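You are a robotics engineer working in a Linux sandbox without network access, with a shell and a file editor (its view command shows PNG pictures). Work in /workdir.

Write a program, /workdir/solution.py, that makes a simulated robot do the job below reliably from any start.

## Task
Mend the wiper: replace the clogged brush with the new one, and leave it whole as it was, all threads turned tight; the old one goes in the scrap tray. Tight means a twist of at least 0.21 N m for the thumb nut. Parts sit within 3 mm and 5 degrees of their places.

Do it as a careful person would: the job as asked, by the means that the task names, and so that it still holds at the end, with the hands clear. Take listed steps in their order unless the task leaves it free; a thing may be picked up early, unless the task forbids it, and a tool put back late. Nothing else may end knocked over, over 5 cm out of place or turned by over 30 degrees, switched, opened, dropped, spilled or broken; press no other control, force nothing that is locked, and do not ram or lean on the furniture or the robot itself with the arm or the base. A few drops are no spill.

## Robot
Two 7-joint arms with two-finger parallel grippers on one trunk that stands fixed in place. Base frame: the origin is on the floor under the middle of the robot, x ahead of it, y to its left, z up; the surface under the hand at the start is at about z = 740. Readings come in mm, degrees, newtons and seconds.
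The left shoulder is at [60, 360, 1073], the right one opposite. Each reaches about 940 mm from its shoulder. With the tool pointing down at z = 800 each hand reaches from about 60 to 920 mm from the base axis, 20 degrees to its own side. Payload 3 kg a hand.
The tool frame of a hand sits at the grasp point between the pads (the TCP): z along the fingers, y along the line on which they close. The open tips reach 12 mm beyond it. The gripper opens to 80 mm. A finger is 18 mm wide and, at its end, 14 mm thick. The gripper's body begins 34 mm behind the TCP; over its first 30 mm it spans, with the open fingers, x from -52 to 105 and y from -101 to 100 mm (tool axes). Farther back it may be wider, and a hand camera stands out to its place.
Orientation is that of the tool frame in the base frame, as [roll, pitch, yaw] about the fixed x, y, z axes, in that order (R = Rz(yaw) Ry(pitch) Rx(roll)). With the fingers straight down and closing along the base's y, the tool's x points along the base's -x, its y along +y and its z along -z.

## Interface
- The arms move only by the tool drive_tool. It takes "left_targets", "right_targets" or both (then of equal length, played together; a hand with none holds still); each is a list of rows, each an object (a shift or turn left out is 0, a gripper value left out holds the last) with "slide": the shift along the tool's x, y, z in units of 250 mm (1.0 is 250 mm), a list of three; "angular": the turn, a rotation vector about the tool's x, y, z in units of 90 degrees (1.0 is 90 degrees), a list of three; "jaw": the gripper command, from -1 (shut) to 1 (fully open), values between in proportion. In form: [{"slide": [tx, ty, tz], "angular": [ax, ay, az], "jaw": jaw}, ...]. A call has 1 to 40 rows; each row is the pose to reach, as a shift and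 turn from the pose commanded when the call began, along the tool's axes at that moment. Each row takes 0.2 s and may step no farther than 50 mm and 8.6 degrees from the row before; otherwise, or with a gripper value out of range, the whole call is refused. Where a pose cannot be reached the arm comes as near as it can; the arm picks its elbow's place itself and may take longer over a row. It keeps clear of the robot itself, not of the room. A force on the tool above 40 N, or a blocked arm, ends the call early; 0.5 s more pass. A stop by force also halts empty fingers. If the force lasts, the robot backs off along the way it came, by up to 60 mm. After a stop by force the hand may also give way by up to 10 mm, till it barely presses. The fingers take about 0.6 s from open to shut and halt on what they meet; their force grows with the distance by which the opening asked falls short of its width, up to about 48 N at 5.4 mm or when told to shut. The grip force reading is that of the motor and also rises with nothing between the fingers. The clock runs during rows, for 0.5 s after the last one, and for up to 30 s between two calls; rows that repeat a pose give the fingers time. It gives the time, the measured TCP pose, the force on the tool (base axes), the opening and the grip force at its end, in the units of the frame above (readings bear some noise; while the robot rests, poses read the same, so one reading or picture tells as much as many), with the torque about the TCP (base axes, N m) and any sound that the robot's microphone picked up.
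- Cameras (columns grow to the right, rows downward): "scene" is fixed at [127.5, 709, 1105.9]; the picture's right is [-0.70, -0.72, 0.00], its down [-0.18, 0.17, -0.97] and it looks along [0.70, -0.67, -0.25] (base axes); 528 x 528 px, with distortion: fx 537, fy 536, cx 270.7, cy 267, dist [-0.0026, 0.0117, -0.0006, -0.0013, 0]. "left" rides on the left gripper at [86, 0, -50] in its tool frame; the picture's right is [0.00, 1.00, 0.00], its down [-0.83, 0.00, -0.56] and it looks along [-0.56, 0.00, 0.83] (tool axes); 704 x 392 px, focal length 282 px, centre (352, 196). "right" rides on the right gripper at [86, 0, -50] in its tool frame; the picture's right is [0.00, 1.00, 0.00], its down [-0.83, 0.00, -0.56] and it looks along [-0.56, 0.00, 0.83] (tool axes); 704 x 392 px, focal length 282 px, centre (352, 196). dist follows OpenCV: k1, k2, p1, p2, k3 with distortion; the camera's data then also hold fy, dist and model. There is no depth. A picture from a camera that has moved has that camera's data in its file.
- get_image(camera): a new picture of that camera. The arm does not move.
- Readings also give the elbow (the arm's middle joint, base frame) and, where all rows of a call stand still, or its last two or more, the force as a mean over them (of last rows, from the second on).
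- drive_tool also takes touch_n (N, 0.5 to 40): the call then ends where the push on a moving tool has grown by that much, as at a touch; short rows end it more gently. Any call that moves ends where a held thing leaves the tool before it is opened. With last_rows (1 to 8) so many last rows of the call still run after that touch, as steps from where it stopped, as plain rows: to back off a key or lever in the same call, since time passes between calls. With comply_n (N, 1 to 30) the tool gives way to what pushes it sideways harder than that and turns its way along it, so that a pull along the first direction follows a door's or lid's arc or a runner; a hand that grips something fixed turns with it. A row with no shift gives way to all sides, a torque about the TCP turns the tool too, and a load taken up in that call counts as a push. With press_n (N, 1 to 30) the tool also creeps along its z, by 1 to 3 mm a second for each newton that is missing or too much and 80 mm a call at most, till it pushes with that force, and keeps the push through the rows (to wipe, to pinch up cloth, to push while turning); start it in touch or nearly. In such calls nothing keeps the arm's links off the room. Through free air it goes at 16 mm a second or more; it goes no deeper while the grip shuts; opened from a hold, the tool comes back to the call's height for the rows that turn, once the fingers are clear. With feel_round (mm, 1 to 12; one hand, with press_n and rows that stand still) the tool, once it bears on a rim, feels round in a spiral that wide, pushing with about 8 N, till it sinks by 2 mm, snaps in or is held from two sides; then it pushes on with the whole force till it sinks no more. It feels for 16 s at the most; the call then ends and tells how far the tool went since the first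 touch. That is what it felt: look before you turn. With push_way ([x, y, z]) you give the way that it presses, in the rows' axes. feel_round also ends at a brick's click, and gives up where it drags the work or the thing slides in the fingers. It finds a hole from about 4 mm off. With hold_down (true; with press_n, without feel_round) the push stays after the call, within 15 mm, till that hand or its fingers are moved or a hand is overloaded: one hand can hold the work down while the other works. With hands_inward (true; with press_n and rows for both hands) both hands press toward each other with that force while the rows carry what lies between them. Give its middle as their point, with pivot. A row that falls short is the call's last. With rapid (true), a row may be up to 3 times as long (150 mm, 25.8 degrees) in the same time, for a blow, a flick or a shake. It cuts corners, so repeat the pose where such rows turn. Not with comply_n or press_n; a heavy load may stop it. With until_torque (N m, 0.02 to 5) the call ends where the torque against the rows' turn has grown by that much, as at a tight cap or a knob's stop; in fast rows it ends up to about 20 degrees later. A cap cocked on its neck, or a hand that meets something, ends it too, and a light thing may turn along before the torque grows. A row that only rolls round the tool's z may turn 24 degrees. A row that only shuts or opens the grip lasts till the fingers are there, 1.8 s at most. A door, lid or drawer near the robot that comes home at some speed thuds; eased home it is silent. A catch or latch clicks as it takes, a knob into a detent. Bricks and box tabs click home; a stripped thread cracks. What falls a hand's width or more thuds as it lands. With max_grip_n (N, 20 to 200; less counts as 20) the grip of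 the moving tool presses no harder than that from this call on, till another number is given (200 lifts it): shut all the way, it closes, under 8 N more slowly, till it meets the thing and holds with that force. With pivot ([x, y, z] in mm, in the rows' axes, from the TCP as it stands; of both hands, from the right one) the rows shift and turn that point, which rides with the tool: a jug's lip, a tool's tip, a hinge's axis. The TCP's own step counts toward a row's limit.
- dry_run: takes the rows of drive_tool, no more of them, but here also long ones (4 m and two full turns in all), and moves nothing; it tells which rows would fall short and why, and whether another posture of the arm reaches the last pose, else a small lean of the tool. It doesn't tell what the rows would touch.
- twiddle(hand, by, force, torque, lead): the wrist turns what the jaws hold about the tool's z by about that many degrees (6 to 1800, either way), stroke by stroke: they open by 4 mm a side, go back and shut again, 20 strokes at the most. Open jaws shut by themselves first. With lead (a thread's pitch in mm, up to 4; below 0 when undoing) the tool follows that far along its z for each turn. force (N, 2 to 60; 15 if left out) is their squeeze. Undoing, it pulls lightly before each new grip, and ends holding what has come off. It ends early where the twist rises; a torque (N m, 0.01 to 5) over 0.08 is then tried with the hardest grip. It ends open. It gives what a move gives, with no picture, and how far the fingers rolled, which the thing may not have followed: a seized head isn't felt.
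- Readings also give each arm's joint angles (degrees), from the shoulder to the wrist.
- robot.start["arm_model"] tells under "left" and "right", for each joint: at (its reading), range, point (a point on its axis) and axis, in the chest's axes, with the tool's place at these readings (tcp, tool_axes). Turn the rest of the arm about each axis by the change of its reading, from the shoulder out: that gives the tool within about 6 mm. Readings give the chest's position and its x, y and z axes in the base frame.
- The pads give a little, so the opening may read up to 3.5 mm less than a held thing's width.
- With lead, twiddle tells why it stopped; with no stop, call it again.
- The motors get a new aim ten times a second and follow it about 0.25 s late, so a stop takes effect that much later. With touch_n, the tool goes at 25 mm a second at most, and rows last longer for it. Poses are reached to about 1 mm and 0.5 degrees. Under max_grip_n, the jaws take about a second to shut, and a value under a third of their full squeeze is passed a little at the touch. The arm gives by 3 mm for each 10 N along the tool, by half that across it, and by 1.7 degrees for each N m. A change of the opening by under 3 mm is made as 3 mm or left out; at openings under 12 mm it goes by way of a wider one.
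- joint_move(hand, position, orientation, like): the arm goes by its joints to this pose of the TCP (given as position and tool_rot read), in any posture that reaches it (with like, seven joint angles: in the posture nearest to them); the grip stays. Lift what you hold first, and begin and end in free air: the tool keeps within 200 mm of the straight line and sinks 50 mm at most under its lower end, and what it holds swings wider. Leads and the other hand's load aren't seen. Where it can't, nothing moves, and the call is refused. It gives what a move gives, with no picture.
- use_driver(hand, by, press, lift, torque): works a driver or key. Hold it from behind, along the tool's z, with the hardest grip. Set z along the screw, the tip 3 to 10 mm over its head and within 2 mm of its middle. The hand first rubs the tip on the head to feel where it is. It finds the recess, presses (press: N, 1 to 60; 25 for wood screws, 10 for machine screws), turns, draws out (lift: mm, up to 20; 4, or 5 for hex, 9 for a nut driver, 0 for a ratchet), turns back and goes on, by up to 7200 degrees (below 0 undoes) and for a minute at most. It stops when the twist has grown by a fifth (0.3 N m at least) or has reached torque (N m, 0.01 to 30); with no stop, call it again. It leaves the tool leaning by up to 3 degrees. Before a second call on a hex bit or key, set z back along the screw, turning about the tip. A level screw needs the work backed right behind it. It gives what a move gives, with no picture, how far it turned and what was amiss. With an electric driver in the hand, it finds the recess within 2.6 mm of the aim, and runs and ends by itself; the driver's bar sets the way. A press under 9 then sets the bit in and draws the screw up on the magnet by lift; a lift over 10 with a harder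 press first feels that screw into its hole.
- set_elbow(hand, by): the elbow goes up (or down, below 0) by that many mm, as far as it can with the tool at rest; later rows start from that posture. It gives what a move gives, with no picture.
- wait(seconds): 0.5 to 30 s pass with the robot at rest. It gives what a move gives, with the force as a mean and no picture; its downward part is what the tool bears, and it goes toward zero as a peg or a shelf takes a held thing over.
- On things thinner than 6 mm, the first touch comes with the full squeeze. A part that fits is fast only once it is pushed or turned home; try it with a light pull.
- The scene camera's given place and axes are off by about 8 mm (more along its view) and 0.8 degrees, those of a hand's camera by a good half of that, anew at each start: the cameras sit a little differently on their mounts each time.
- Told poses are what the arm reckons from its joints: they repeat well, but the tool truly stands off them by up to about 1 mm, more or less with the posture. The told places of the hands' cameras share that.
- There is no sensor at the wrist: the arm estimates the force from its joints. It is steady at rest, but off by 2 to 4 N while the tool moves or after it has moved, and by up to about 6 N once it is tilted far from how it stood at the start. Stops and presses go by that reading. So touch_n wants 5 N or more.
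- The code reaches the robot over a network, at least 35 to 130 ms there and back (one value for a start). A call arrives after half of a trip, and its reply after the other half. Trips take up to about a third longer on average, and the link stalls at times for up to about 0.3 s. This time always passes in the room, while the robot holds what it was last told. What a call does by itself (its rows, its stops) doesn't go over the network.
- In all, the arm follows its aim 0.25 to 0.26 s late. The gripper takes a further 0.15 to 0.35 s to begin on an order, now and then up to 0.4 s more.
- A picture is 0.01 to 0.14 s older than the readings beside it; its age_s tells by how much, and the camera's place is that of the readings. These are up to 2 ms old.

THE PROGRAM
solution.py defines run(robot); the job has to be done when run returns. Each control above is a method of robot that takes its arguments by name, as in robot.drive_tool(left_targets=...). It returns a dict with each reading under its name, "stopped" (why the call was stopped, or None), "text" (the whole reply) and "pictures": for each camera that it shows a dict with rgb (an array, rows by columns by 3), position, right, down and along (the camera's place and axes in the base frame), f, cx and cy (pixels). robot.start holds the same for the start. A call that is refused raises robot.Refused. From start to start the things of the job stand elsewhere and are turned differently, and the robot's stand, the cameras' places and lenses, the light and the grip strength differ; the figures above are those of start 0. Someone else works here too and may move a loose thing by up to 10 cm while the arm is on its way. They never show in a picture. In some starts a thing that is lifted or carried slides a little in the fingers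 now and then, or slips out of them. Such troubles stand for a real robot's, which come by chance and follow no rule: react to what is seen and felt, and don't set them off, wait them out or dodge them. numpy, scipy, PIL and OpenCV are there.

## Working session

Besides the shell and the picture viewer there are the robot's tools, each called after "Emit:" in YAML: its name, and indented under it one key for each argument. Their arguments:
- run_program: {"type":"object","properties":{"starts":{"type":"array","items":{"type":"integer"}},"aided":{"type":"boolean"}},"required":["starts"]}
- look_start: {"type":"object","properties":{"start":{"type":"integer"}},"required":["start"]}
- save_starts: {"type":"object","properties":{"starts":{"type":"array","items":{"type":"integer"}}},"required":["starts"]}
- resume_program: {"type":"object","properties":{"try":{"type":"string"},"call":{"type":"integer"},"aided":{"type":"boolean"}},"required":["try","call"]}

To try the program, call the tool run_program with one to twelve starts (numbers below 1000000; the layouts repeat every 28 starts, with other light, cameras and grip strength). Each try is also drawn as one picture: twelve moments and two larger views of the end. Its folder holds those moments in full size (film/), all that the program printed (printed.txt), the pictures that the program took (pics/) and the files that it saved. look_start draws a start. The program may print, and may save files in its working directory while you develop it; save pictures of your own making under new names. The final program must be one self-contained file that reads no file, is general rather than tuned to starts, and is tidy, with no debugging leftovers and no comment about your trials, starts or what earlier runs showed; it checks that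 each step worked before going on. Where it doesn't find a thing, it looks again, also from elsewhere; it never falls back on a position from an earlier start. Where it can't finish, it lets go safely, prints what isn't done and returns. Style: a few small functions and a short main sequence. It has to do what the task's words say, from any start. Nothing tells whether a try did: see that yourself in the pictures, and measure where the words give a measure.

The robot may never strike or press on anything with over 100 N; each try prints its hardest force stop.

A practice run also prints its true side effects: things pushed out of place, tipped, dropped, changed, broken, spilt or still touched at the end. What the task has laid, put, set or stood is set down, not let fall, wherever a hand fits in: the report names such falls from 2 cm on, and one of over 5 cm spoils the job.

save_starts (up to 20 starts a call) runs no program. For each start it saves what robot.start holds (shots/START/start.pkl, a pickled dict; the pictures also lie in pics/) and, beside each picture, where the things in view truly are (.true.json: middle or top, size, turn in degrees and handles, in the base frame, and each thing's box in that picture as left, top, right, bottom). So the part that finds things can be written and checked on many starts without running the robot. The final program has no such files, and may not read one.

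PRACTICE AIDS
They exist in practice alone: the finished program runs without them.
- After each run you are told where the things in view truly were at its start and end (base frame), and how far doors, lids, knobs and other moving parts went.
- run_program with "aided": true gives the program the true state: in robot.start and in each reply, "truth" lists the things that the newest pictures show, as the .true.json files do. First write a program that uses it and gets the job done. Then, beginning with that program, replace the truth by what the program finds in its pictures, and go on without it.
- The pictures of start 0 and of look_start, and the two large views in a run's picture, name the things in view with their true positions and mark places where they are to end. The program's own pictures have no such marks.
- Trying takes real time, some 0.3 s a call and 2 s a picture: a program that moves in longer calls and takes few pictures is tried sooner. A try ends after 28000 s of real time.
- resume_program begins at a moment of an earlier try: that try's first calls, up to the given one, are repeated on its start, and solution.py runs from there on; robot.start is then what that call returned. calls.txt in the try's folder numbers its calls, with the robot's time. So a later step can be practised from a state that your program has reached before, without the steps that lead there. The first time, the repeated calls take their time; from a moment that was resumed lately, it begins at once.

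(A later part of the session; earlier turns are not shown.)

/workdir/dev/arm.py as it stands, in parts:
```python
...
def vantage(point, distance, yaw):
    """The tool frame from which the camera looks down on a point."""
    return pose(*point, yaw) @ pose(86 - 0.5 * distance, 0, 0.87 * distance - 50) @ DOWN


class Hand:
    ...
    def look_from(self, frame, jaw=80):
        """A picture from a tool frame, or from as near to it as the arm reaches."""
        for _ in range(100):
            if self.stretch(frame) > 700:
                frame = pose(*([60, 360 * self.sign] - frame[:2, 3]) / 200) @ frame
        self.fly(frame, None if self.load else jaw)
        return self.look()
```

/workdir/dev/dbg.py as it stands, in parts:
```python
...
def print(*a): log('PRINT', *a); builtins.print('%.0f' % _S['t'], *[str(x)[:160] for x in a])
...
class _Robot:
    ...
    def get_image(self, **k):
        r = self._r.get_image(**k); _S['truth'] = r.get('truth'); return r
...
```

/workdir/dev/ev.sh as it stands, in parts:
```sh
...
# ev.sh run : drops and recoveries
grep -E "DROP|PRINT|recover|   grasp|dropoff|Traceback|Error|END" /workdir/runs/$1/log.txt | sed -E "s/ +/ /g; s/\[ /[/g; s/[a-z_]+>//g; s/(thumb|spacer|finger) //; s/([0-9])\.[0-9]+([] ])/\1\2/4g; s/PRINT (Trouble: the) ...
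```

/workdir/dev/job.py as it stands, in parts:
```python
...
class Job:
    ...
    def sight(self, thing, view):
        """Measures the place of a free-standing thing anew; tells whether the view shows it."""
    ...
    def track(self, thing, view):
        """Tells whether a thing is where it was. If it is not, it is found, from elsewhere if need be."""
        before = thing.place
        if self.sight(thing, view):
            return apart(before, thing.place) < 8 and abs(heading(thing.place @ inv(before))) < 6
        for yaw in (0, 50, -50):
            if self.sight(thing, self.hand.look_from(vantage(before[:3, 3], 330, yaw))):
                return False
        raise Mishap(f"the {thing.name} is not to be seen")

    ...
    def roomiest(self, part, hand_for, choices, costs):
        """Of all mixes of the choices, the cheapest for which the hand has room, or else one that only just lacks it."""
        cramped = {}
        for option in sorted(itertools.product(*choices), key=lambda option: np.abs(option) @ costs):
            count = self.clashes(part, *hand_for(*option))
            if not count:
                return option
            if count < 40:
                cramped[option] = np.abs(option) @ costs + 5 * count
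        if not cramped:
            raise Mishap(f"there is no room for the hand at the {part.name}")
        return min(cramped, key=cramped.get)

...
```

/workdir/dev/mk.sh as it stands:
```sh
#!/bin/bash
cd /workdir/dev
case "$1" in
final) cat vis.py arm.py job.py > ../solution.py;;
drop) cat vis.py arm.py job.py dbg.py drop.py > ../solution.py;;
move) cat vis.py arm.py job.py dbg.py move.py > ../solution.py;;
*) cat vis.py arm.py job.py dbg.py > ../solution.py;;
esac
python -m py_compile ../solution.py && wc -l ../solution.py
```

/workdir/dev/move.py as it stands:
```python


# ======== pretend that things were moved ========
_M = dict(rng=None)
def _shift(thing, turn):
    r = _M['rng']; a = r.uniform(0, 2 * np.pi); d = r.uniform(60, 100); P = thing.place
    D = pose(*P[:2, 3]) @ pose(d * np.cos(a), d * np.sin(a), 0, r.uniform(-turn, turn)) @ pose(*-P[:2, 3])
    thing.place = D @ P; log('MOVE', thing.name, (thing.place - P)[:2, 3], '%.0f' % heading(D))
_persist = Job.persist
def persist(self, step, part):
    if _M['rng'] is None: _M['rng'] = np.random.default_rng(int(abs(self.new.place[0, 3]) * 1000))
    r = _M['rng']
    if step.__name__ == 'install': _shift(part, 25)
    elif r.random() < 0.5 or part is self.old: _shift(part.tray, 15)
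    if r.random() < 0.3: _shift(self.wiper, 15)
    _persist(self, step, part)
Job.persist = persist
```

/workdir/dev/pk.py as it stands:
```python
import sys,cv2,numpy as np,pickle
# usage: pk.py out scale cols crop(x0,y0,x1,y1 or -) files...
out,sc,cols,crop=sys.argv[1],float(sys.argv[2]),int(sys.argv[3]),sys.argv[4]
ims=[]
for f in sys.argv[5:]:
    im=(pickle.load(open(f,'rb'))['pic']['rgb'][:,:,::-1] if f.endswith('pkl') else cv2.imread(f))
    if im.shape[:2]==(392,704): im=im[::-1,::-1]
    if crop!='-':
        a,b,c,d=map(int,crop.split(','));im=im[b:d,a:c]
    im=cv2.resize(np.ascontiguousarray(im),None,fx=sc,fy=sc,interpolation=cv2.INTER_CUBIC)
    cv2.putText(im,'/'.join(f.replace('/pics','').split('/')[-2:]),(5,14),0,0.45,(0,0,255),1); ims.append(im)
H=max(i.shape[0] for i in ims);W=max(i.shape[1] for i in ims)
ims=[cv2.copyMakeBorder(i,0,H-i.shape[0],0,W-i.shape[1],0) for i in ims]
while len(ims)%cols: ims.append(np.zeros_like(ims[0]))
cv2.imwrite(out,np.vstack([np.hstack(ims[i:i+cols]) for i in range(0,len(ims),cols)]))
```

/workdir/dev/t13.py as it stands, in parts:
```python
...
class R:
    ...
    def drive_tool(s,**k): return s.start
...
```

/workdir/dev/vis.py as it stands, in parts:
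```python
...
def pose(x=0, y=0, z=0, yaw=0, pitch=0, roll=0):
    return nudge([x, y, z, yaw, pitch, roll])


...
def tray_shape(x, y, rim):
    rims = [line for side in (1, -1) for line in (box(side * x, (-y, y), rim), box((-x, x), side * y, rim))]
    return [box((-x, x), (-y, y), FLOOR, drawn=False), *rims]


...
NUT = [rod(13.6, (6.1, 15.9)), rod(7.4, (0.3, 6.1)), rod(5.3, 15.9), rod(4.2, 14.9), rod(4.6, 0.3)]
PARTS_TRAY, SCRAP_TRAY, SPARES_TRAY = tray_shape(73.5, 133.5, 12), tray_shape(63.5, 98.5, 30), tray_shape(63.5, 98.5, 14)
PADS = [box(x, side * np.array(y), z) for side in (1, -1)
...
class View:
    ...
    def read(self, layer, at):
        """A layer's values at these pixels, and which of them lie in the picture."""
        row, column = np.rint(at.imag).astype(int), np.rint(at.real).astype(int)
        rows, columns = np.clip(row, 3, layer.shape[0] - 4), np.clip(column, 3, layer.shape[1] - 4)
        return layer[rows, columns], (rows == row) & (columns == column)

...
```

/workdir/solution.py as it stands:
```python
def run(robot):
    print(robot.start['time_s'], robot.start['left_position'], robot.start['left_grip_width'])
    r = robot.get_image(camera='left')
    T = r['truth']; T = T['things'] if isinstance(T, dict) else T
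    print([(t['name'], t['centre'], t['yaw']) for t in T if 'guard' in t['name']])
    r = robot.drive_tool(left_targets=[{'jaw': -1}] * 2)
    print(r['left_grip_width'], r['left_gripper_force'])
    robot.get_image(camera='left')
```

Emit:
resume_program:
  try: "021_start45"
  call: 432
  aided: true

```text
start 45: the program ran to its end; ended at 805 s after 3 calls; force stops 0; side effects: none; picture: runs/022_start45/film.png
truly, at the start (base frame, mm): orange flap bar middle [766.0, 0.0, 794.0], turned -90.0 degrees; spacer bar middle [745.0, 0.0, 804.0], turned -90.0 degrees; brush middle [834.0, 318.0, 750.0], turned -80.0 degrees; finger guard middle [742.0, 0.0, 855.0], turned -90.0 degrees; thumb nut middle [745.0, 36.0, 855.0], turned -90.0 degrees; thumb nut middle [745.0, -36.0, 855.0], turned -90.0 degrees; clogged brush middle [729.0, 0.0, 816.0], turned -90.0 degrees; scrap top [795.0, -300.0, 744.0], turned -90.0 degrees; parts tray middle [650.0, 270.0, 746.0], turned -90.0 degrees; spares tray middle [835.0, 319.0, 747.0], turned -83.0 degrees; wiper block middle [745.0, 0.0, 802.0], turned -90.0 degrees
truly, at the end (base frame, mm): orange flap bar middle [766.0, 0.0, 794.0], turned -90.0 degrees; spacer bar middle [745.0, 0.0, 804.0], turned -90.0 degrees; brush middle [729.0, 0.0, 816.0], turned -90.0 degrees; spacer sleeve middle [745.0, 36.0, 832.0], turned -94.0 degrees; spacer sleeve middle [745.0, -36.0, 832.0], turned -84.0 degrees; finger guard middle [623.0, 341.0, 757.0], turned -90.0 degrees; thumb nut middle [636.0, 226.0, 752.0], turned 35.0 degrees; thumb nut middle [605.0, 191.0, 752.0], turned 60.0 degrees; clogged brush middle [795.0, -300.0, 750.0], turned -90.0 degrees; scrap top [795.0, -301.0, 744.0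], turned -90.0 degrees; parts tray middle [650.0, 270.0, 746.0], turned -90.0 degrees; spares tray middle [835.0, 319.0, 747.0], turned -83.0 degrees; wiper block middle [745.0, 0.0, 802.0], turned -90.0 degrees; scrap tray middle [795.0, -301.0, 755.0], turned -90.0 degrees
803.7 [623.3, 331.4, 763.6] 20.5
[('finger guard', [623.0, 341.0, 757.0], -90.0)]
0.0 29.0
```

```bash
cd /workdir/dev; python - <<'E'
def edit(f,pairs):
    s=open(f).read()
    for a,b in pairs:
        assert s.count(a)==1,(a,s.count(a)); s=s.replace(a,b)
    open(f,'w').write(s)
edit('vis.py',[("PARTS_TRAY, SCRAP_TRAY, SPARES_TRAY = tray_shape(73.5, 133.5, 12), tray_shape(63.5, 98.5, 30), tray_shape(63.5, 98.5, 14)",
"PARTS_TRAY = tray_shape(73.5, 133.5, 12)\nSCRAP_TRAY, SPARES_TRAY = tray_shape(63.5, 98.5, 30), tray_shape(63.5, 98.5, 14)")])
edit('job.py',[("the cheapest for which the hand has room, or else one that only just lacks it.","the cheapest for which the hand has room, or else one that just lacks it."),
('''        for yaw in (0, 50, -50):
            if self.sight(thing, self.hand.look_from(vantage(before[:3, 3], 330, yaw))):
''','''        past_load = pose(y=170 if self.hand.load else 0)
        for yaw in (0, 50, -50):
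            if self.sight(thing, self.hand.look_from(vantage(before[:3, 3], 330, yaw) @ past_load)):
''')])
s=open('move.py').read()
s=s.replace("""    if step.__name__ == 'install': _shift(part, 25)
    elif r.random() < 0.5 or part is self.old: _shift(part.tray, 15)
    if r.random() < 0.3: _shift(self.wiper, 15)
""","""    if step.__name__ == 'install': _shift(part, 25)
    elif part in (self.old, self.sleeves[1], self.nuts[0]): _shift(part.tray, 15)
    if r.random() < 0.3 or step.__name__ == 'install' and part in (self.guard, self.new): _shift(self.wiper, 15)
""")
open('move.py','w').write(s)
E
cat vis.py arm.py job.py | awk 'length>120{print NR": "length}'; ./mk.sh move
```

```text
1110 ../solution.py
```

Emit:
run_program:
  starts: [41,45,23,19]
  aided: true

```text
start 41: the program ran to its end; ended at 1320 s after 626 calls; force stops 0; side effects: none; picture: runs/023_start41/film.png
truly, at the start (base frame, mm): orange flap bar middle [766.0, 0.0, 794.0], turned -90.0 degrees; spacer bar middle [745.0, 0.0, 804.0], turned -90.0 degrees; brush middle [858.0, 256.0, 750.0], turned -80.0 degrees; finger guard middle [742.0, 0.0, 855.0], turned -90.0 degrees; thumb nut middle [745.0, 36.0, 855.0], turned -90.0 degrees; thumb nut middle [745.0, -36.0, 855.0], turned -90.0 degrees; clogged brush middle [729.0, 0.0, 816.0], turned -90.0 degrees; scrap top [795.0, -300.0, 744.0], turned -90.0 degrees; wiper block middle [745.0, 0.0, 802.0], turned -90.0 degrees; parts tray middle [650.0, 270.0, 746.0], turned -90.0 degrees; scrap tray middle [795.0, -300.0, 755.0], turned -90.0 degrees
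truly, at the end (base frame, mm): orange flap bar middle [766.0, 0.0, 794.0], turned -91.0 degrees; spacer bar middle [744.0, 0.0, 804.0], turned -91.0 degrees; brush middle [729.0, 0.0, 816.0], turned -91.0 degrees; spacer sleeve middle [744.0, -36.0, 832.0], turned -27.0 degrees; finger guard middle [741.0, 0.0, 855.0], turned -91.0 degrees; thumb nut middle [744.0, 36.0, 855.0], turned 16.0 degrees; thumb nut middle [744.0, -36.0, 855.0], turned -3.0 degrees; clogged brush middle [795.0, -300.0, 750.0], turned -90.0 degrees; scrap top [795.0, -300.0, 744.0], turned -90.0 degrees; parts tray middle [650.0, 270.0, 746.0], turned -90.0 degrees; scrap tray middle [795.0, -300.0, 755.0], turned -90.0 degrees
788 Trouble: the wiper is not to be seen.
1314 The wiper is mended.

start 45: the program ran to its end; ended at 1271 s after 637 calls; force stops 0; side effects: none; picture: runs/023_start45/film.png
truly, at the start (base frame, mm): orange flap bar middle [766.0, 0.0, 794.0], turned -90.0 degrees; spacer bar middle [745.0, 0.0, 804.0], turned -90.0 degrees; brush middle [834.0, 318.0, 750.0], turned -80.0 degrees; finger guard middle [742.0, 0.0, 855.0], turned -90.0 degrees; thumb nut middle [745.0, 36.0, 855.0], turned -90.0 degrees; thumb nut middle [745.0, -36.0, 855.0], turned -90.0 degrees; clogged brush middle [729.0, 0.0, 816.0], turned -90.0 degrees; scrap top [795.0, -300.0, 744.0], turned -90.0 degrees; parts tray middle [650.0, 270.0, 746.0], turned -90.0 degrees; spares tray middle [835.0, 319.0, 747.0], turned -83.0 degrees; wiper block middle [745.0, 0.0, 802.0], turned -90.0 degrees
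truly, at the end (base frame, mm): orange flap bar middle [765.0, 0.0, 794.0], turned -89.0 degrees; spacer bar middle [744.0, 0.0, 804.0], turned -89.0 degrees; brush middle [728.0, 0.0, 816.0], turned -90.0 degrees; spacer sleeve middle [744.0, -36.0, 832.0], turned -112.0 degrees; finger guard middle [741.0, 0.0, 855.0], turned -90.0 degrees; thumb nut middle [744.0, 36.0, 855.0], turned 15.0 degrees; thumb nut middle [744.0, -36.0, 855.0], turned 31.0 degrees; clogged brush middle [797.0, -300.0, 750.0], turned -90.0 degrees; scrap top [795.0, -300.0, 744.0], turned -90.0 degrees; parts tray middle [650.0, 270.0, 746.0], turned -90.0 degrees; scrap tray middle [795.0, -300.0, 755.0], turned -90.0 degrees; spares tray middle [835.0, 319.0, 747.0], turned -83.0 degrees
728 Trouble: the wiper is not to be seen.
1265 The wiper is mended.

start 23: the program ran to its end; ended at 1394 s after 696 calls; force stops 0; side effects: none; picture: runs/023_start23/film.png
truly, at the start (base frame, mm): orange flap bar middle [766.0, 0.0, 794.0], turned -90.0 degrees; spacer bar middle [745.0, 0.0, 804.0], turned -90.0 degrees; brush middle [896.0, 259.0, 750.0], turned -98.0 degrees; spacer sleeve middle [745.0, 36.0, 832.0], turned -90.0 degrees; spacer sleeve middle [745.0, -36.0, 832.0], turned -90.0 degrees; finger guard middle [742.0, 0.0, 855.0], turned -90.0 degrees; thumb nut middle [745.0, 36.0, 855.0], turned -90.0 degrees; thumb nut middle [745.0, -36.0, 855.0], turned -90.0 degrees; clogged brush middle [729.0, 0.0, 816.0], turned -90.0 degrees; scrap top [795.0, -300.0, 744.0], turned -90.0 degrees; scrap tray middle [795.0, -300.0, 755.0], turned -90.0 degrees; parts tray middle [650.0, 270.0, 746.0], turned -90.0 degrees; wiper block middle [745.0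, 0.0, 802.0], turned -90.0 degrees
truly, at the end (base frame, mm): orange flap bar middle [765.0, -1.0, 794.0], turned -90.0 degrees; spacer bar middle [744.0, -1.0, 804.0], turned -90.0 degrees; brush middle [729.0, 0.0, 816.0], turned -90.0 degrees; spacer sleeve middle [745.0, 35.0, 832.0], turned -88.0 degrees; spacer sleeve middle [744.0, -37.0, 832.0], turned 3.0 degrees; finger guard middle [741.0, 0.0, 855.0], turned -90.0 degrees; thumb nut middle [744.0, 35.0, 855.0], turned -2.0 degrees; thumb nut middle [744.0, -37.0, 855.0], turned 37.0 degrees; clogged brush middle [796.0, -301.0, 750.0], turned -90.0 degrees; scrap top [795.0, -300.0, 744.0], turned -90.0 degrees; parts tray middle [650.0, 270.0, 746.0], turned -90.0 degrees; scrap tray middle [795.0, -300.0, 755.0], turned -90.0 degrees
663 Trouble: the fingers do not get to the spacer sleeve.
833 Trouble: the wiper is not to be seen.
1388 The wiper is mended.

start 19: the program ran to its end; ended at 1266 s after 657 calls; force stops 0; side effects: none; picture: runs/023_start19/film.png
truly, at the start (base frame, mm): orange flap bar middle [766.0, -50.0, 794.0], turned -90.0 degrees; spacer bar middle [745.0, -50.0, 804.0], turned -90.0 degrees; brush middle [849.0, 198.0, 750.0], turned -80.0 degrees; spacer sleeve middle [745.0, -14.0, 832.0], turned -90.0 degrees; spacer sleeve middle [745.0, -86.0, 832.0], turned -90.0 degrees; finger guard middle [742.0, -50.0, 855.0], turned -90.0 degrees; thumb nut middle [745.0, -14.0, 855.0], turned -90.0 degrees; thumb nut middle [745.0, -86.0, 855.0], turned -90.0 degrees; clogged brush middle [729.0, -50.0, 816.0], turned -90.0 degrees; scrap top [795.0, -350.0, 744.0], turned -90.0 degrees; parts tray middle [650.0, 220.0, 746.0], turned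 -90.0 degrees; spares tray middle [850.0, 199.0, 747.0], turned -83.0 degrees; wiper block middle [745.0, -50.0, 802.0], turned -90.0 degrees
truly, at the end (base frame, mm): orange flap bar middle [766.0, -50.0, 794.0], turned -91.0 degrees; spacer bar middle [745.0, -50.0, 804.0], turned -90.0 degrees; brush middle [729.0, -51.0, 816.0], turned -91.0 degrees; spacer sleeve middle [745.0, -15.0, 832.0], turned -99.0 degrees; spacer sleeve middle [744.0, -87.0, 832.0], turned -172.0 degrees; finger guard middle [742.0, -51.0, 855.0], turned -91.0 degrees; thumb nut middle [744.0, -15.0, 855.0], turned 31.0 degrees; thumb nut middle [744.0, -87.0, 855.0], turned -3.0 degrees; clogged brush middle [796.0, -352.0, 750.0], turned -90.0 degrees; scrap top [795.0, -350.0, 744.0], turned -90.0 degrees; parts tray middle [650.0, 220.0, 746.0], turned -90.0 degrees; scrap tray middle [795.0, -350.0, 755.0], turned -90.0 degrees
641 Trouble: the fingers do not get to the spacer sleeve.
742 Trouble: there is no room for the hand at the finger guard.
1260 The wiper is mended.
```

```bash
cd /workdir; f(){ awk -v a=$2 -v b=$3 '$1>=a && $1<=b' runs/$1/log.txt | sed -E "s/ +/ /g; s/\[ /[/g; s/(thumb|spacer|finger) //; s/[a-z_]+>//g" | grep -vE "gauge" | cut -c1-150 | head -${4:-40}; }
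f 023_start41 768 815 20; echo; f 023_start23 635 664 20; echo;  f 023_start19 618 642 20; cd dev; python pk.py /tmp/a.png 0.7 3 - $(ls ../runs/023_start41/*hover-track.pkl | tail -3) $(ls ../runs/023_start45/*hover-track.pkl | tail -3)
```

```text
 773 #78 hover grip guard 0.86 [0.41 0.24 -1.18 -0.18 0.07 -0.44] rel [-0.68 38.73 138.91 -0.06 0.29 -0.04] F [-0.1, 1.5, -0.2]
 773 #78 sight wiper no [0.01]
 773 #78 sight wiper no [0.01]
 780 #79 sight wiper no [-0.03]
 780 #79 sight wiper no [0.12 -0.03]
 783 #80 sight wiper no [0.16]
 783 #80 sight wiper no [0.16]
 788 #81 sight wiper no [-0.01]
 788 #81 sight wiper no [-0.01]
 788 PRINT Trouble: the wiper is not to be seen.
 795 #82 lay grip guard 0.86 [0.56 0.29 -1.38 -0.3 -0.13 -0.51] rel F [-0.4, 1.5, -0.8]
 795 #82 sight parts tray OK [0.88] [650.03 269.74 739.42 0.09] tilt 0 err [0. -0.3 -0.6]
 800 go lay [623.78 331.95 764.45] off [-0.31 0.78 -0.22 -0.22 -0.13 -0.23] F [0.2, 1.2, -0.2] str 486
 803 #83 sight guard OK [0.88] [654.69 332.67 743.28 0.15] tilt 0 err [-0.3 0.7 -0.7]
 810 #84 sight wiper no [0.17]
 810 #84 sight wiper OK [0.43 0.17 0.1 ] [744.29 0.99 739.81 -0.01] tilt 0 err [-0.7 1. -0.2]

 654 #72 sight sleeve no [0.08]
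 654 #72 sight sleeve OK [0.84 0.35 0.28] [666.06 190.04 742.74 3.76] tilt 0 err [0.1 -1. -1.3]
 659 #73 sight sleeve OK [0.84] [666.21 190.46 742.63 7.34] tilt 0 err [0.2 -0.5 -1.4]
 662 >> ['stopped in row 6 (left hand): the force on the tool changed by as much as was asked; the commanded pose now li'] F [1.1, 1.0, -0.3] at [666.
 663 PRINT Trouble: the fingers do not get to the sleeve.

 620 go use [520. 440. 1000.] off [4.1 -1.8 -1.6 -0.1 -0.2 0.1] F [1.2, 0.4, 1.6] str 402
 620 grasp sleeve [-2.54 0. 0.56 -0. 25. -0. ] 23.2 8 tool [754.99 131.97 758.53 -167.7 25. -0. ] cpu 1
 630 #70 sight sleeve no [0.06]
 630 #70 sight sleeve no [0.37 0.26 0.11]
 633 >> ['right hand out of reach, approached as far as the arm can: row 7 (row 7: the arm is stretched; short by 3.0 mm'] F [-1.2, -0.4, -0.2] at [73
 634 >> ['right hand out of reach, approached as far as the arm can: row 2 (row 2: the arm is stretched; short by 3.0 mm'] F [-2.0, -0.5, -0.4] at [73
 634 go track [666.19 122.74 980.19] off [-65.81 -0.64 47.79 -140.3 17.8 2.5 ] F [-2.0, -0.5, -0.4] str 696
 636 #71 sight sleeve no [0.06]
 636 #71 sight sleeve OK [0.76 0.45 0.29] [665.34 141.03 743.1 3.27] tilt 0 err [-0.7 0. -0.9]
 637 >> ['right hand out of reach, approached as far as the arm can: row 1 (row 1: the arm is stretched; short by 1.0 mm'] F [-1.6, -2.1, -0.1] at [72
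 637 go approach [665.34 141.03 915. ] off [-62. -22.11 -16.4 -134.03 17.5 2.7 ] F [-1.6, -2.1, -0.1] str 700
 638 >> ['right hand out of reach, approached as far as the arm can: row 1 (row 1: the arm is stretched; short by 3.0 mm'] F [-1.1, -2.0, 0.8] at [724
 638 go approach [665.34 141.03 829.1 ] off [-57.58 -22.35 -100. -130.63 17. 2.6 ] F [-1.1, -2.0, 0.8] str 699
 639 #72 sight sleeve OK [0.79] [665.23 140.92 743.09 3.27] tilt 0 err [-0.8 -0.1 -0.9]
 640 >> ['right hand out of reach, approached as far as the arm can: row 1 (row 1: the arm is stretched; short by 2.0 mm'] F [-0.8, 0.2, 0.2] at [723.
 640 go take [665.23 140.92 919. ] off [-56.95 -23.1 -10. -129.13 17. 2.7 ] F [-0.8, 0.2, 0.2] str 700
 641 >> ['right hand out of reach, approached as far as the arm can: row 1 (row 1: the arm is stretched; short by 5.0 mm'] F [0.8, -0.9, 0.3] at [720.
 641 go take [665.23 140.92 759.09] off [-53.49 -24.11 -165.11 -125.63 16.6 2.8 ] F [0.8, -0.9, 0.3] str 706
 641 PRINT Trouble: the fingers do not get to the sleeve.
```

View /tmp/a.png

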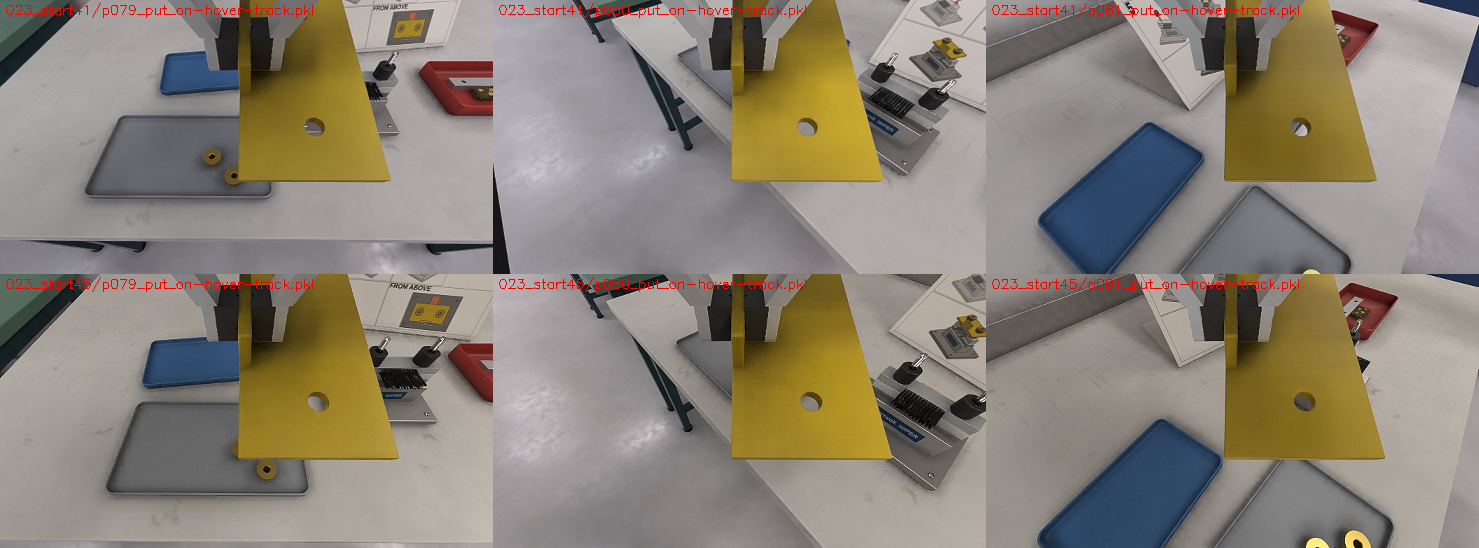

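```bash
cd /workdir; sed -i 's/past_load = pose(y=170 if/past_load = pose(y=-170 if/' dev/job.py; awk '$1>=657 && $1<=740' runs/023_start23/log.txt | cut -c1-260 | head -14; grep -h "force on the tool changed" runs/02[013]*/log.txt | sed -E 's/.*F \[/F [/' | awk '{print}' | wc -l; cd dev; python pk.py /tmp/a.png 1 2 - ../runs/023_start23/p073* ../runs/023_start23/p075*
```

```text
 659 #73 take>approach>track>sight spacer sleeve OK [0.84] [666.21 190.46 742.63   7.34] tilt 0 err [ 0.2 -0.5 -1.4]
 662    >> ['stopped in row 6 (left hand): the force on the tool changed by as much as was asked; the commanded pose now li'] F [1.1, 1.0, -0.3] at [666.4, 190.4, 775.9] w 39.2
 663 PRINT Trouble: the fingers do not get to the spacer sleeve.
 669 #74 recover>sight wiper OK [0.67] [744.26  -0.48 739.67  -0.31] tilt 0 err [ 0.3 -0.5 -0.3]
 669 #74   gauge spacer sleeve 0.06 False tcp [-40.23  -0.23 190.69]
 681 #77 recover spacer sleeve OK [0.72 0.72 0.72] [689.9  161.5  743.39 -86.7 ] tilt 1 err [-0.1 -0.5 -0.6]
 702 #80 recover spacer sleeve OK [0.7 0.7 0.7] [689.76 161.47 743.8  -61.41] tilt 1 err [-0.2 -0.5 -0.2]
 702    grasp spacer sleeve [ 0. -0.  0.  0.  0.  0.] 23.2 4 tool [689.67 161.34 759.8  -91.41   0.47   0.32] cpu 29
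 736 #81 take>approach>track>sight spacer sleeve OK [0.82] [689.89 160.77 743.12 -91.32] tilt 1 err [-0.1 -1.2 -0.9]
19
```

View /tmp/a.png

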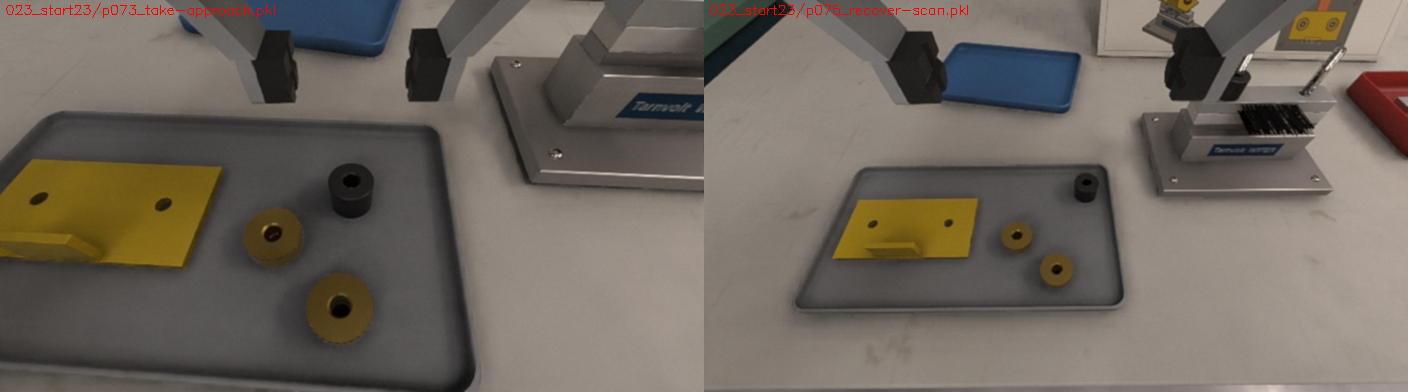

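```bash
cd /workdir/dev; ./mk.sh final; for f in vis arm job; do cp $f.py ${f}_024.py; done; python -m pyflakes ../solution.py 2>&1 | head; sed -n '515,560p' ../solution.py; tail -42 ../solution.py
```

```text
1000 ../solution.py
python3.13: No module named pyflakes

GAP = 8  # between an open finger and the part
NUT_REST, THREAD = 114.1, 1.25  # a free nut's height on its stud, and the thread's pitch
STROKE, STROKE_RISE = 110, 0.38  # one turn of the wrist, and how far it takes a nut
LEANS = [pose(pitch=pitch, roll=roll) for pitch in (-35, 0, 35) for roll in (-35, 0, 35) if pitch or roll]


@dataclass(eq=False)
class Thing:
    """Something to be found: mark is a point on it that has its colour, turn how far it may be turned either way."""
    name: str
    solids: list
    colour: tuple
    mark: tuple
    turn: float
    place: np.ndarray = None


@dataclass(eq=False, kw_only=True)
class Part(Thing):
    """A part of the wiper. Its seat, and its height while it is on the studs, count from the wiper's foot.

    grasp and width tell how it is held, other_holds how else it can be, and tilts at which pitches it can lie.
    """
    grasp: np.ndarray
    width: float
    seat: float
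    tray: Thing
    spot: tuple
    stud: float = 0
    other_holds: tuple = ()
    tilts: tuple = (0,)
    height: float = None

    def laid(self):
        return self.tray.place @ pose(*self.spot, FLOOR)


def brush(name, colour, tray):
    ends = [(pose(0, y, 13.5, yaw=90) @ DOWN, 24) for y in (48, -48)]
    return Part(name, BRUSH, colour, (-28, 0, 11), 180, grasp=pose(-29.5, 0, 15.3, 180, 20) @ DOWN, width=49.5,
                seat=70, tray=tray, spot=(0, 0), other_holds=ends, tilts=(0, 90))


def sleeve(stud, tray, spot):
    return Part("spacer sleeve", SLEEVE, BLACK, (8, 0, 16), 0, grasp=up(16) @ DOWN, width=23.2,
        raise Mishap("it failed again and again")

    def let_go(self):
        """Empties the hand: what it holds goes in its tray or, failing that, is lowered onto what is under it."""
        hand = self.hand
        try:
            if hand.load:
                self.lay(hand.load)
        finally:
            if hand.load:
                hand.ease(up(self.bench - hand.tool[2, 3]) @ hand.tool, 8)
            if hand.width < 75:
                hand.set_jaw(hand.width + 10)

    def plan(self):
        """The steps of the job in their order, each with its name."""
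        on, off = (self.new, *self.sleeves, self.guard, *self.nuts), (*self.nuts, self.guard, *self.sleeves, self.old)
        return [("find the things", self.survey),
                *[(f"check the {hand.side} camera", partial(self.calibrate, hand)) for hand in self.hands[::-1]],
                *[(f"take off the {part.name}", partial(self.persist, self.remove, part)) for part in off],
                *[(f"put on the {part.name}", partial(self.persist, self.install, part)) for part in on]]

    def withdraw(self):
        """Empties the working hand and takes it clear."""
        for step in (self.let_go, self.hand.park):
            try:
                step()
            except Mishap as mishap:
                print(f"Trouble while taking the hand clear: {mishap}.")


def run(robot):
    job = Job(robot)
    steps = job.plan()
    try:
        for done, (_, step) in enumerate(steps):
            step()
        print("The wiper is mended.")
    except Mishap as mishap:
        print(f"Stopped: {mishap}. Not done: " + "; ".join(name for name, _ in steps[done:]) + ".")
    finally:
        job.withdraw()
```

Emit:
run_program:
  starts: [5,7,10,26,282,563]

```text
start 5: the simulator could not run this start; take another

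start 7: the simulator could not run this start; take another

start 10: the simulator could not run this start; take another

start 26: the simulator could not run this start; take another

start 282: the program ran to its end; ended at 1051 s after 552 calls; force stops 0; side effects: none; picture: runs/024_start282/film.png
truly, at the start (base frame, mm): orange flap bar middle [766.0, 0.0, 794.0], turned -90.0 degrees; spacer bar middle [745.0, 0.0, 804.0], turned -90.0 degrees; brush middle [824.0, 265.0, 750.0], turned -88.0 degrees; finger guard middle [742.0, 0.0, 855.0], turned -90.0 degrees; thumb nut middle [745.0, 36.0, 855.0], turned -90.0 degrees; thumb nut middle [745.0, -36.0, 855.0], turned -90.0 degrees; clogged brush middle [729.0, 0.0, 816.0], turned -90.0 degrees; scrap top [795.0, -300.0, 744.0], turned -90.0 degrees; parts tray middle [650.0, 270.0, 746.0], turned -90.0 degrees; spares tray middle [825.0, 266.0, 747.0], turned -91.0 degrees; scrap tray middle [795.0, -300.0, 755.0], turned -90.0 degrees
truly, at the end (base frame, mm): orange flap bar middle [767.0, 0.0, 794.0], turned -89.0 degrees; spacer bar middle [745.0, -1.0, 804.0], turned -89.0 degrees; brush middle [730.0, -1.0, 816.0], turned -89.0 degrees; spacer sleeve middle [745.0, -37.0, 832.0], turned -11.0 degrees; finger guard middle [742.0, -1.0, 855.0], turned -89.0 degrees; thumb nut middle [744.0, 35.0, 855.0], turned 0.0 degrees; thumb nut middle [745.0, -37.0, 855.0], turned 1.0 degrees; clogged brush middle [796.0, -301.0, 750.0], turned -90.0 degrees; scrap top [795.0, -300.0, 744.0], turned -90.0 degrees; parts tray middle [650.0, 270.0, 746.0], turned -90.0 degrees; scrap tray middle [795.0, -300.0, 755.0], turned -90.0 degrees; spares tray middle [825.0, 266.0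, 747.0], turned -91.0 degrees
Trouble: the fingers do not get to the spacer sleeve.
The wiper is mended.

start 563: the program ran to its end; ended at 1142 s after 625 calls; force stops 0; side effects: none; picture: runs/024_start563/film.png
truly, at the start (base frame, mm): orange flap bar middle [766.0, 0.0, 794.0], turned -90.0 degrees; spacer bar middle [745.0, 0.0, 804.0], turned -90.0 degrees; brush middle [810.0, 243.0, 750.0], turned -84.0 degrees; spacer sleeve middle [745.0, 36.0, 832.0], turned -90.0 degrees; finger guard middle [742.0, 0.0, 855.0], turned -90.0 degrees; thumb nut middle [745.0, 36.0, 855.0], turned -90.0 degrees; thumb nut middle [745.0, -36.0, 855.0], turned -90.0 degrees; clogged brush middle [729.0, 0.0, 816.0], turned -90.0 degrees; scrap top [795.0, -300.0, 744.0], turned -90.0 degrees; parts tray middle [650.0, 270.0, 746.0], turned -90.0 degrees; spares tray middle [811.0, 244.0, 747.0], turned -87.0 degrees; wiper block middle [745.0, 0.0, 802.0], turned -90.0 degrees
truly, at the end (base frame, mm): orange flap bar middle [766.0, 6.0, 794.0], turned -78.0 degrees; spacer bar middle [745.0, 2.0, 804.0], turned -78.0 degrees; brush middle [730.0, -2.0, 816.0], turned -78.0 degrees; spacer sleeve middle [753.0, -34.0, 832.0], turned -86.0 degrees; finger guard middle [742.0, 1.0, 855.0], turned -78.0 degrees; thumb nut middle [737.0, 37.0, 855.0], turned -25.0 degrees; thumb nut middle [752.0, -34.0, 855.0], turned 20.0 degrees; clogged brush middle [796.0, -301.0, 750.0], turned -90.0 degrees; scrap top [795.0, -300.0, 744.0], turned -90.0 degrees; parts tray middle [650.0, 270.0, 746.0], turned -90.0 degrees; scrap tray middle [795.0, -300.0, 755.0], turned -90.0 degrees; spares tray middle [811.0, 244.0, 747.0], turned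 -87.0 degrees
Trouble: the thumb nut slipped out of the fingers.
Trouble: the thumb nut does not come off.
Trouble: the thumb nut does not come off.
Trouble: the thumb nut does not come off.
Trouble: the thumb nut does not come off.
The wiper is mended.
```

```bash
cd /workdir; ls runs | grep 024; free -m; cat /sys/fs/cgroup/memory.events /sys/fs/cgroup/memory.peak /sys/fs/cgroup/memory.max 2>/dev/null; df -h /workdir /tmp | cat; du -sh runs; ps aux --sort=-rss | head -5 | cut -c1-200; ls runs/024_start563 runs/024_start563/pics | head -20
```

```text
024_start282
024_start563
               total        used        free      shared  buff/cache   available
Mem:            3984         337        3522          13         374        3647
Swap:              0           0           0
Filesystem      Size  Used Avail Use% Mounted on
/dev/vda        252G   11G   71G  13% /
/dev/vda        252G   11G   71G  13% /
8.8G	runs
USER       PID %CPU %MEM    VSZ   RSS TTY      STAT START   TIME COMMAND
root         1  0.4  0.3  65444 13456 ?        S<Ll Dec24   2:41 /process_api --firecracker-init --addr 0.0.0.0:2024 --max-ws-buffer-size 32768 --block-local-connections --log-vsock-port 5002 --contro
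agent    26368  0.0  0.1   7112  4232 ?        R    03:12   0:00 ps aux --sort=-rss
agent      445  0.0  0.0   6084  3568 ?        Ss   Dec24   0:00 bash /dev/fd/3
runs/024_start563:
calls.txt
film
film.png
pics
printed.txt
solution.py

runs/024_start563/pics:
000_left.json
000_left.png
000_right.json
000_right.png
000_scene.json
000_scene.png
003_left.json
003_left.png
007_right.json
007_right.png
012_right.json
```

View /workdir/runs/024_start563/film.png

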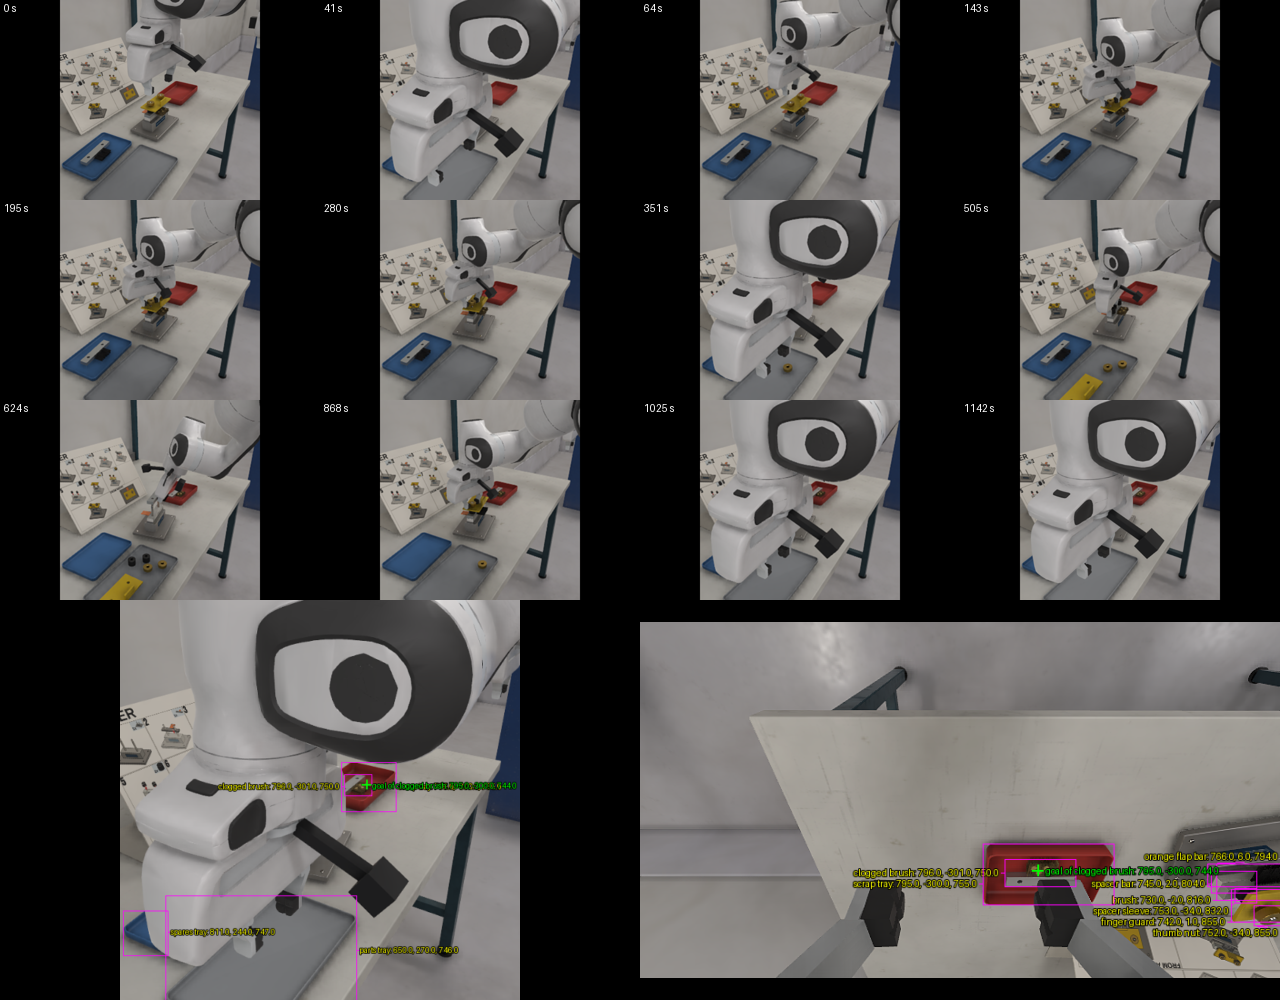

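```bash
cd /workdir; sed -n '76,107p' runs/024_start563/calls.txt | tr '\n' ';'; echo; python - <<'E'
import cv2,numpy as np,glob
fs=[glob.glob('/workdir/runs/024_start563/pics/%03d_*.png'%n)[0] for n in (74,78,91,95,110,114,167,171)]
print(fs[0])
ims=[]
for f in fs:
    im=cv2.imread(f)[::-1,::-1][0:230,230:480].copy();im=cv2.resize(im,None,fx=1.5,fy=1.5,interpolation=cv2.INTER_CUBIC);cv2.putText(im,f[-13:],(3,15),0,.5,(0,0,255));ims.append(im)
cv2.imwrite('/tmp/a.png',np.vstack([np.hstack(ims[:4]),np.hstack(ims[4:])]))
E
```

```text
76 168.2 s drive_tool;77 169.2 s wait;78 169.3 s get_image;79 170.8 s drive_tool;80 171.6 s drive_tool;81 172.9 s drive_tool;82 174.3 s drive_tool;83 175.6 s drive_tool;84 176.9 s drive_tool;85 178.2 s drive_tool;86 179.2 s wait;87 179.3 s get_image;88 180.7 s drive_tool;89 181.5 s drive_tool;90 182.5 s wait;91 182.6 s get_image;92 184.1 s drive_tool;93 194.9 s drive_tool;94 195.9 s wait;95 195.9 s get_image;96 197.5 s drive_tool;97 198.2 s drive_tool;98 199.6 s drive_tool;99 200.8 s drive_tool;100 201.5 s drive_tool;101 202.8 s drive_tool;102 204.2 s drive_tool;103 205.2 s drive_tool;104 206.4 s drive_tool;105 207.4 s wait;106 207.5 s get_image;107 208.9 s drive_tool;Traceback (most recent call last):
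  File "<stdin>", line 2, in <module>
IndexError: list index out of range
```

View /tmp/a.png

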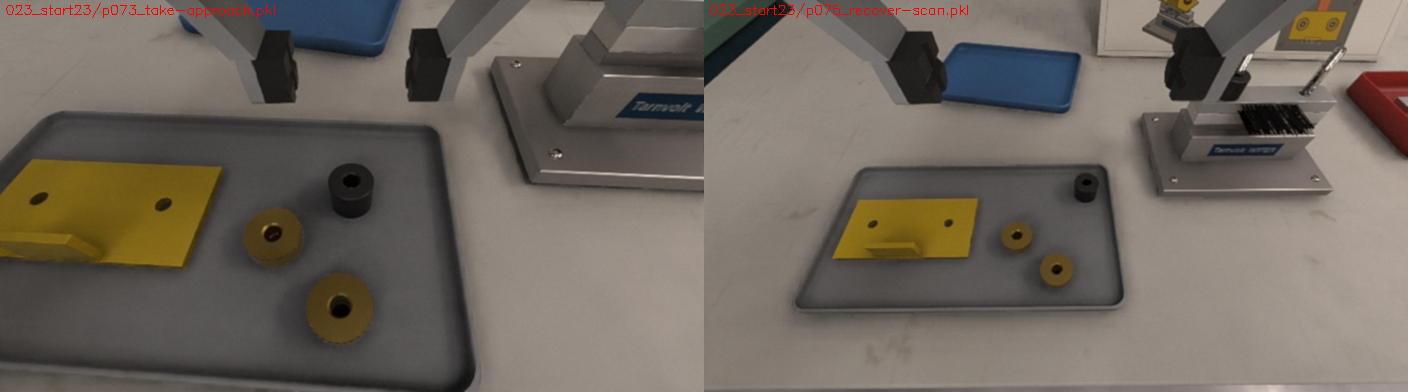

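```bash
cd /workdir; ls runs/024_start563/pics | grep png | tr '\n' ' '; cat > solution.py <<'E'
import numpy as np
def run(robot):
    s = robot.start; side = min(('left', 'right'), key=lambda h: s[h + '_position'][2])
    def show(tag, r): print(tag, np.round(r[side + '_position'], 1), 'yaw %.0f' % r[side + '_tool_rot'][2], 'F', r[side + '_force'], 'T', r[side + '_wrist_torque'], 'w', r[side + '_grip_width'], (r.get('stopped') or '')[:70], [l for l in r['text'].split('\n') if 'sound' in l or 'heard' in l])
    def drive(rows, **k): return robot.drive_tool(**{side + '_targets': rows}, **k)
    def wiper(tag):
        T = robot.get_image(camera=side)['truth']; T = T['things'] if isinstance(T, dict) else T
        print(tag, [(t['name'][:5], t['centre'], t['yaw']) for t in T if t['name'] in ('thumb nut', 'finger guard')])
    show('start', s); wiper('start')
    show('shut', drive([{'jaw': -1}] * 2)); wiper('shut')
    for i in range(11):
        show('turn', drive([{'angular': [0, 0, -5 / 90]}, {'angular': [0, 0, -10 / 90]}]))
        if i % 3 == 1: wiper('turned')
    show('pull', drive([{'slide': [0, 0, -z / 250]} for z in (5, 10, 15)], touch_n=10)); wiper('pulled')
E
```

```text
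000_left.png 000_right.png 000_scene.png 003_left.png 007_right.png 012_right.png 016_right.png 020_right.png 023_right.png 027_right.png 029_right.png 034_left.png 038_left.png 042_left.png 045_left.png 049_left.png 051_left.png 056_left.png 061_left.png 066_left.png 071_left.png 076_left.png 081_left.png 086_left.png 091_left.png 096_left.png 106_left.png 110_left.png 115_left.png 127_left.png 131_left.png 136_left.png 148_left.png 152_left.png 157_left.png 168_left.png 173_left.png 178_left.png 189_left.png 194_left.png 198_left.png 208_left.png 215_left.png 221_right.png 226_right.png 230_right.png 235_right.png 239_right.png 244_right.png 248_right.png 253_right.png 257_right.png 267_right.png 273_right.png 279_left.png 289_left.png 295_left.png 300_left.png 310_left.png 316_left.png 321_left.png 331_left.png 337_left.png 345_right.png 354_right.png 360_right.png 369_left.png 378_left.png 381_left.png 384_left.png 388_left.png 391_left.png 394_left.png 397_left.png 403_left.png 409_left.png 419_left.png 422_left.png 425_left.png 428_left.png 431_left.png 434_left.png 437_left.png 443_left.png 448_left.png 458_left.png 461_left.png 464_left.png 467_left.png 473_left.png 478_left.png 488_left.png 491_left.png 494_left.png 500_left.png 505_left.png 514_left.png 518_left.png 521_left.png 524_left.png 527_left.png 530_left.png 533_left.png 539_left.png 543_left.png 548_left.png 552_left.png 556_left.png 560_left.png 565_left.png 569_left.png 573_left.png 577_left.png 581_left.png 586_left.png 590_left.png 594_left.png 600_right.png 610_right.png 613_right.png 616_right.png 622_right.png 626_right.png 630_right.png 635_right.png 639_right.png 643_right.png 647_right.png 651_right.png 656_right.png 660_right.png 664_right.png 668_right.png 672_right.png 
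```

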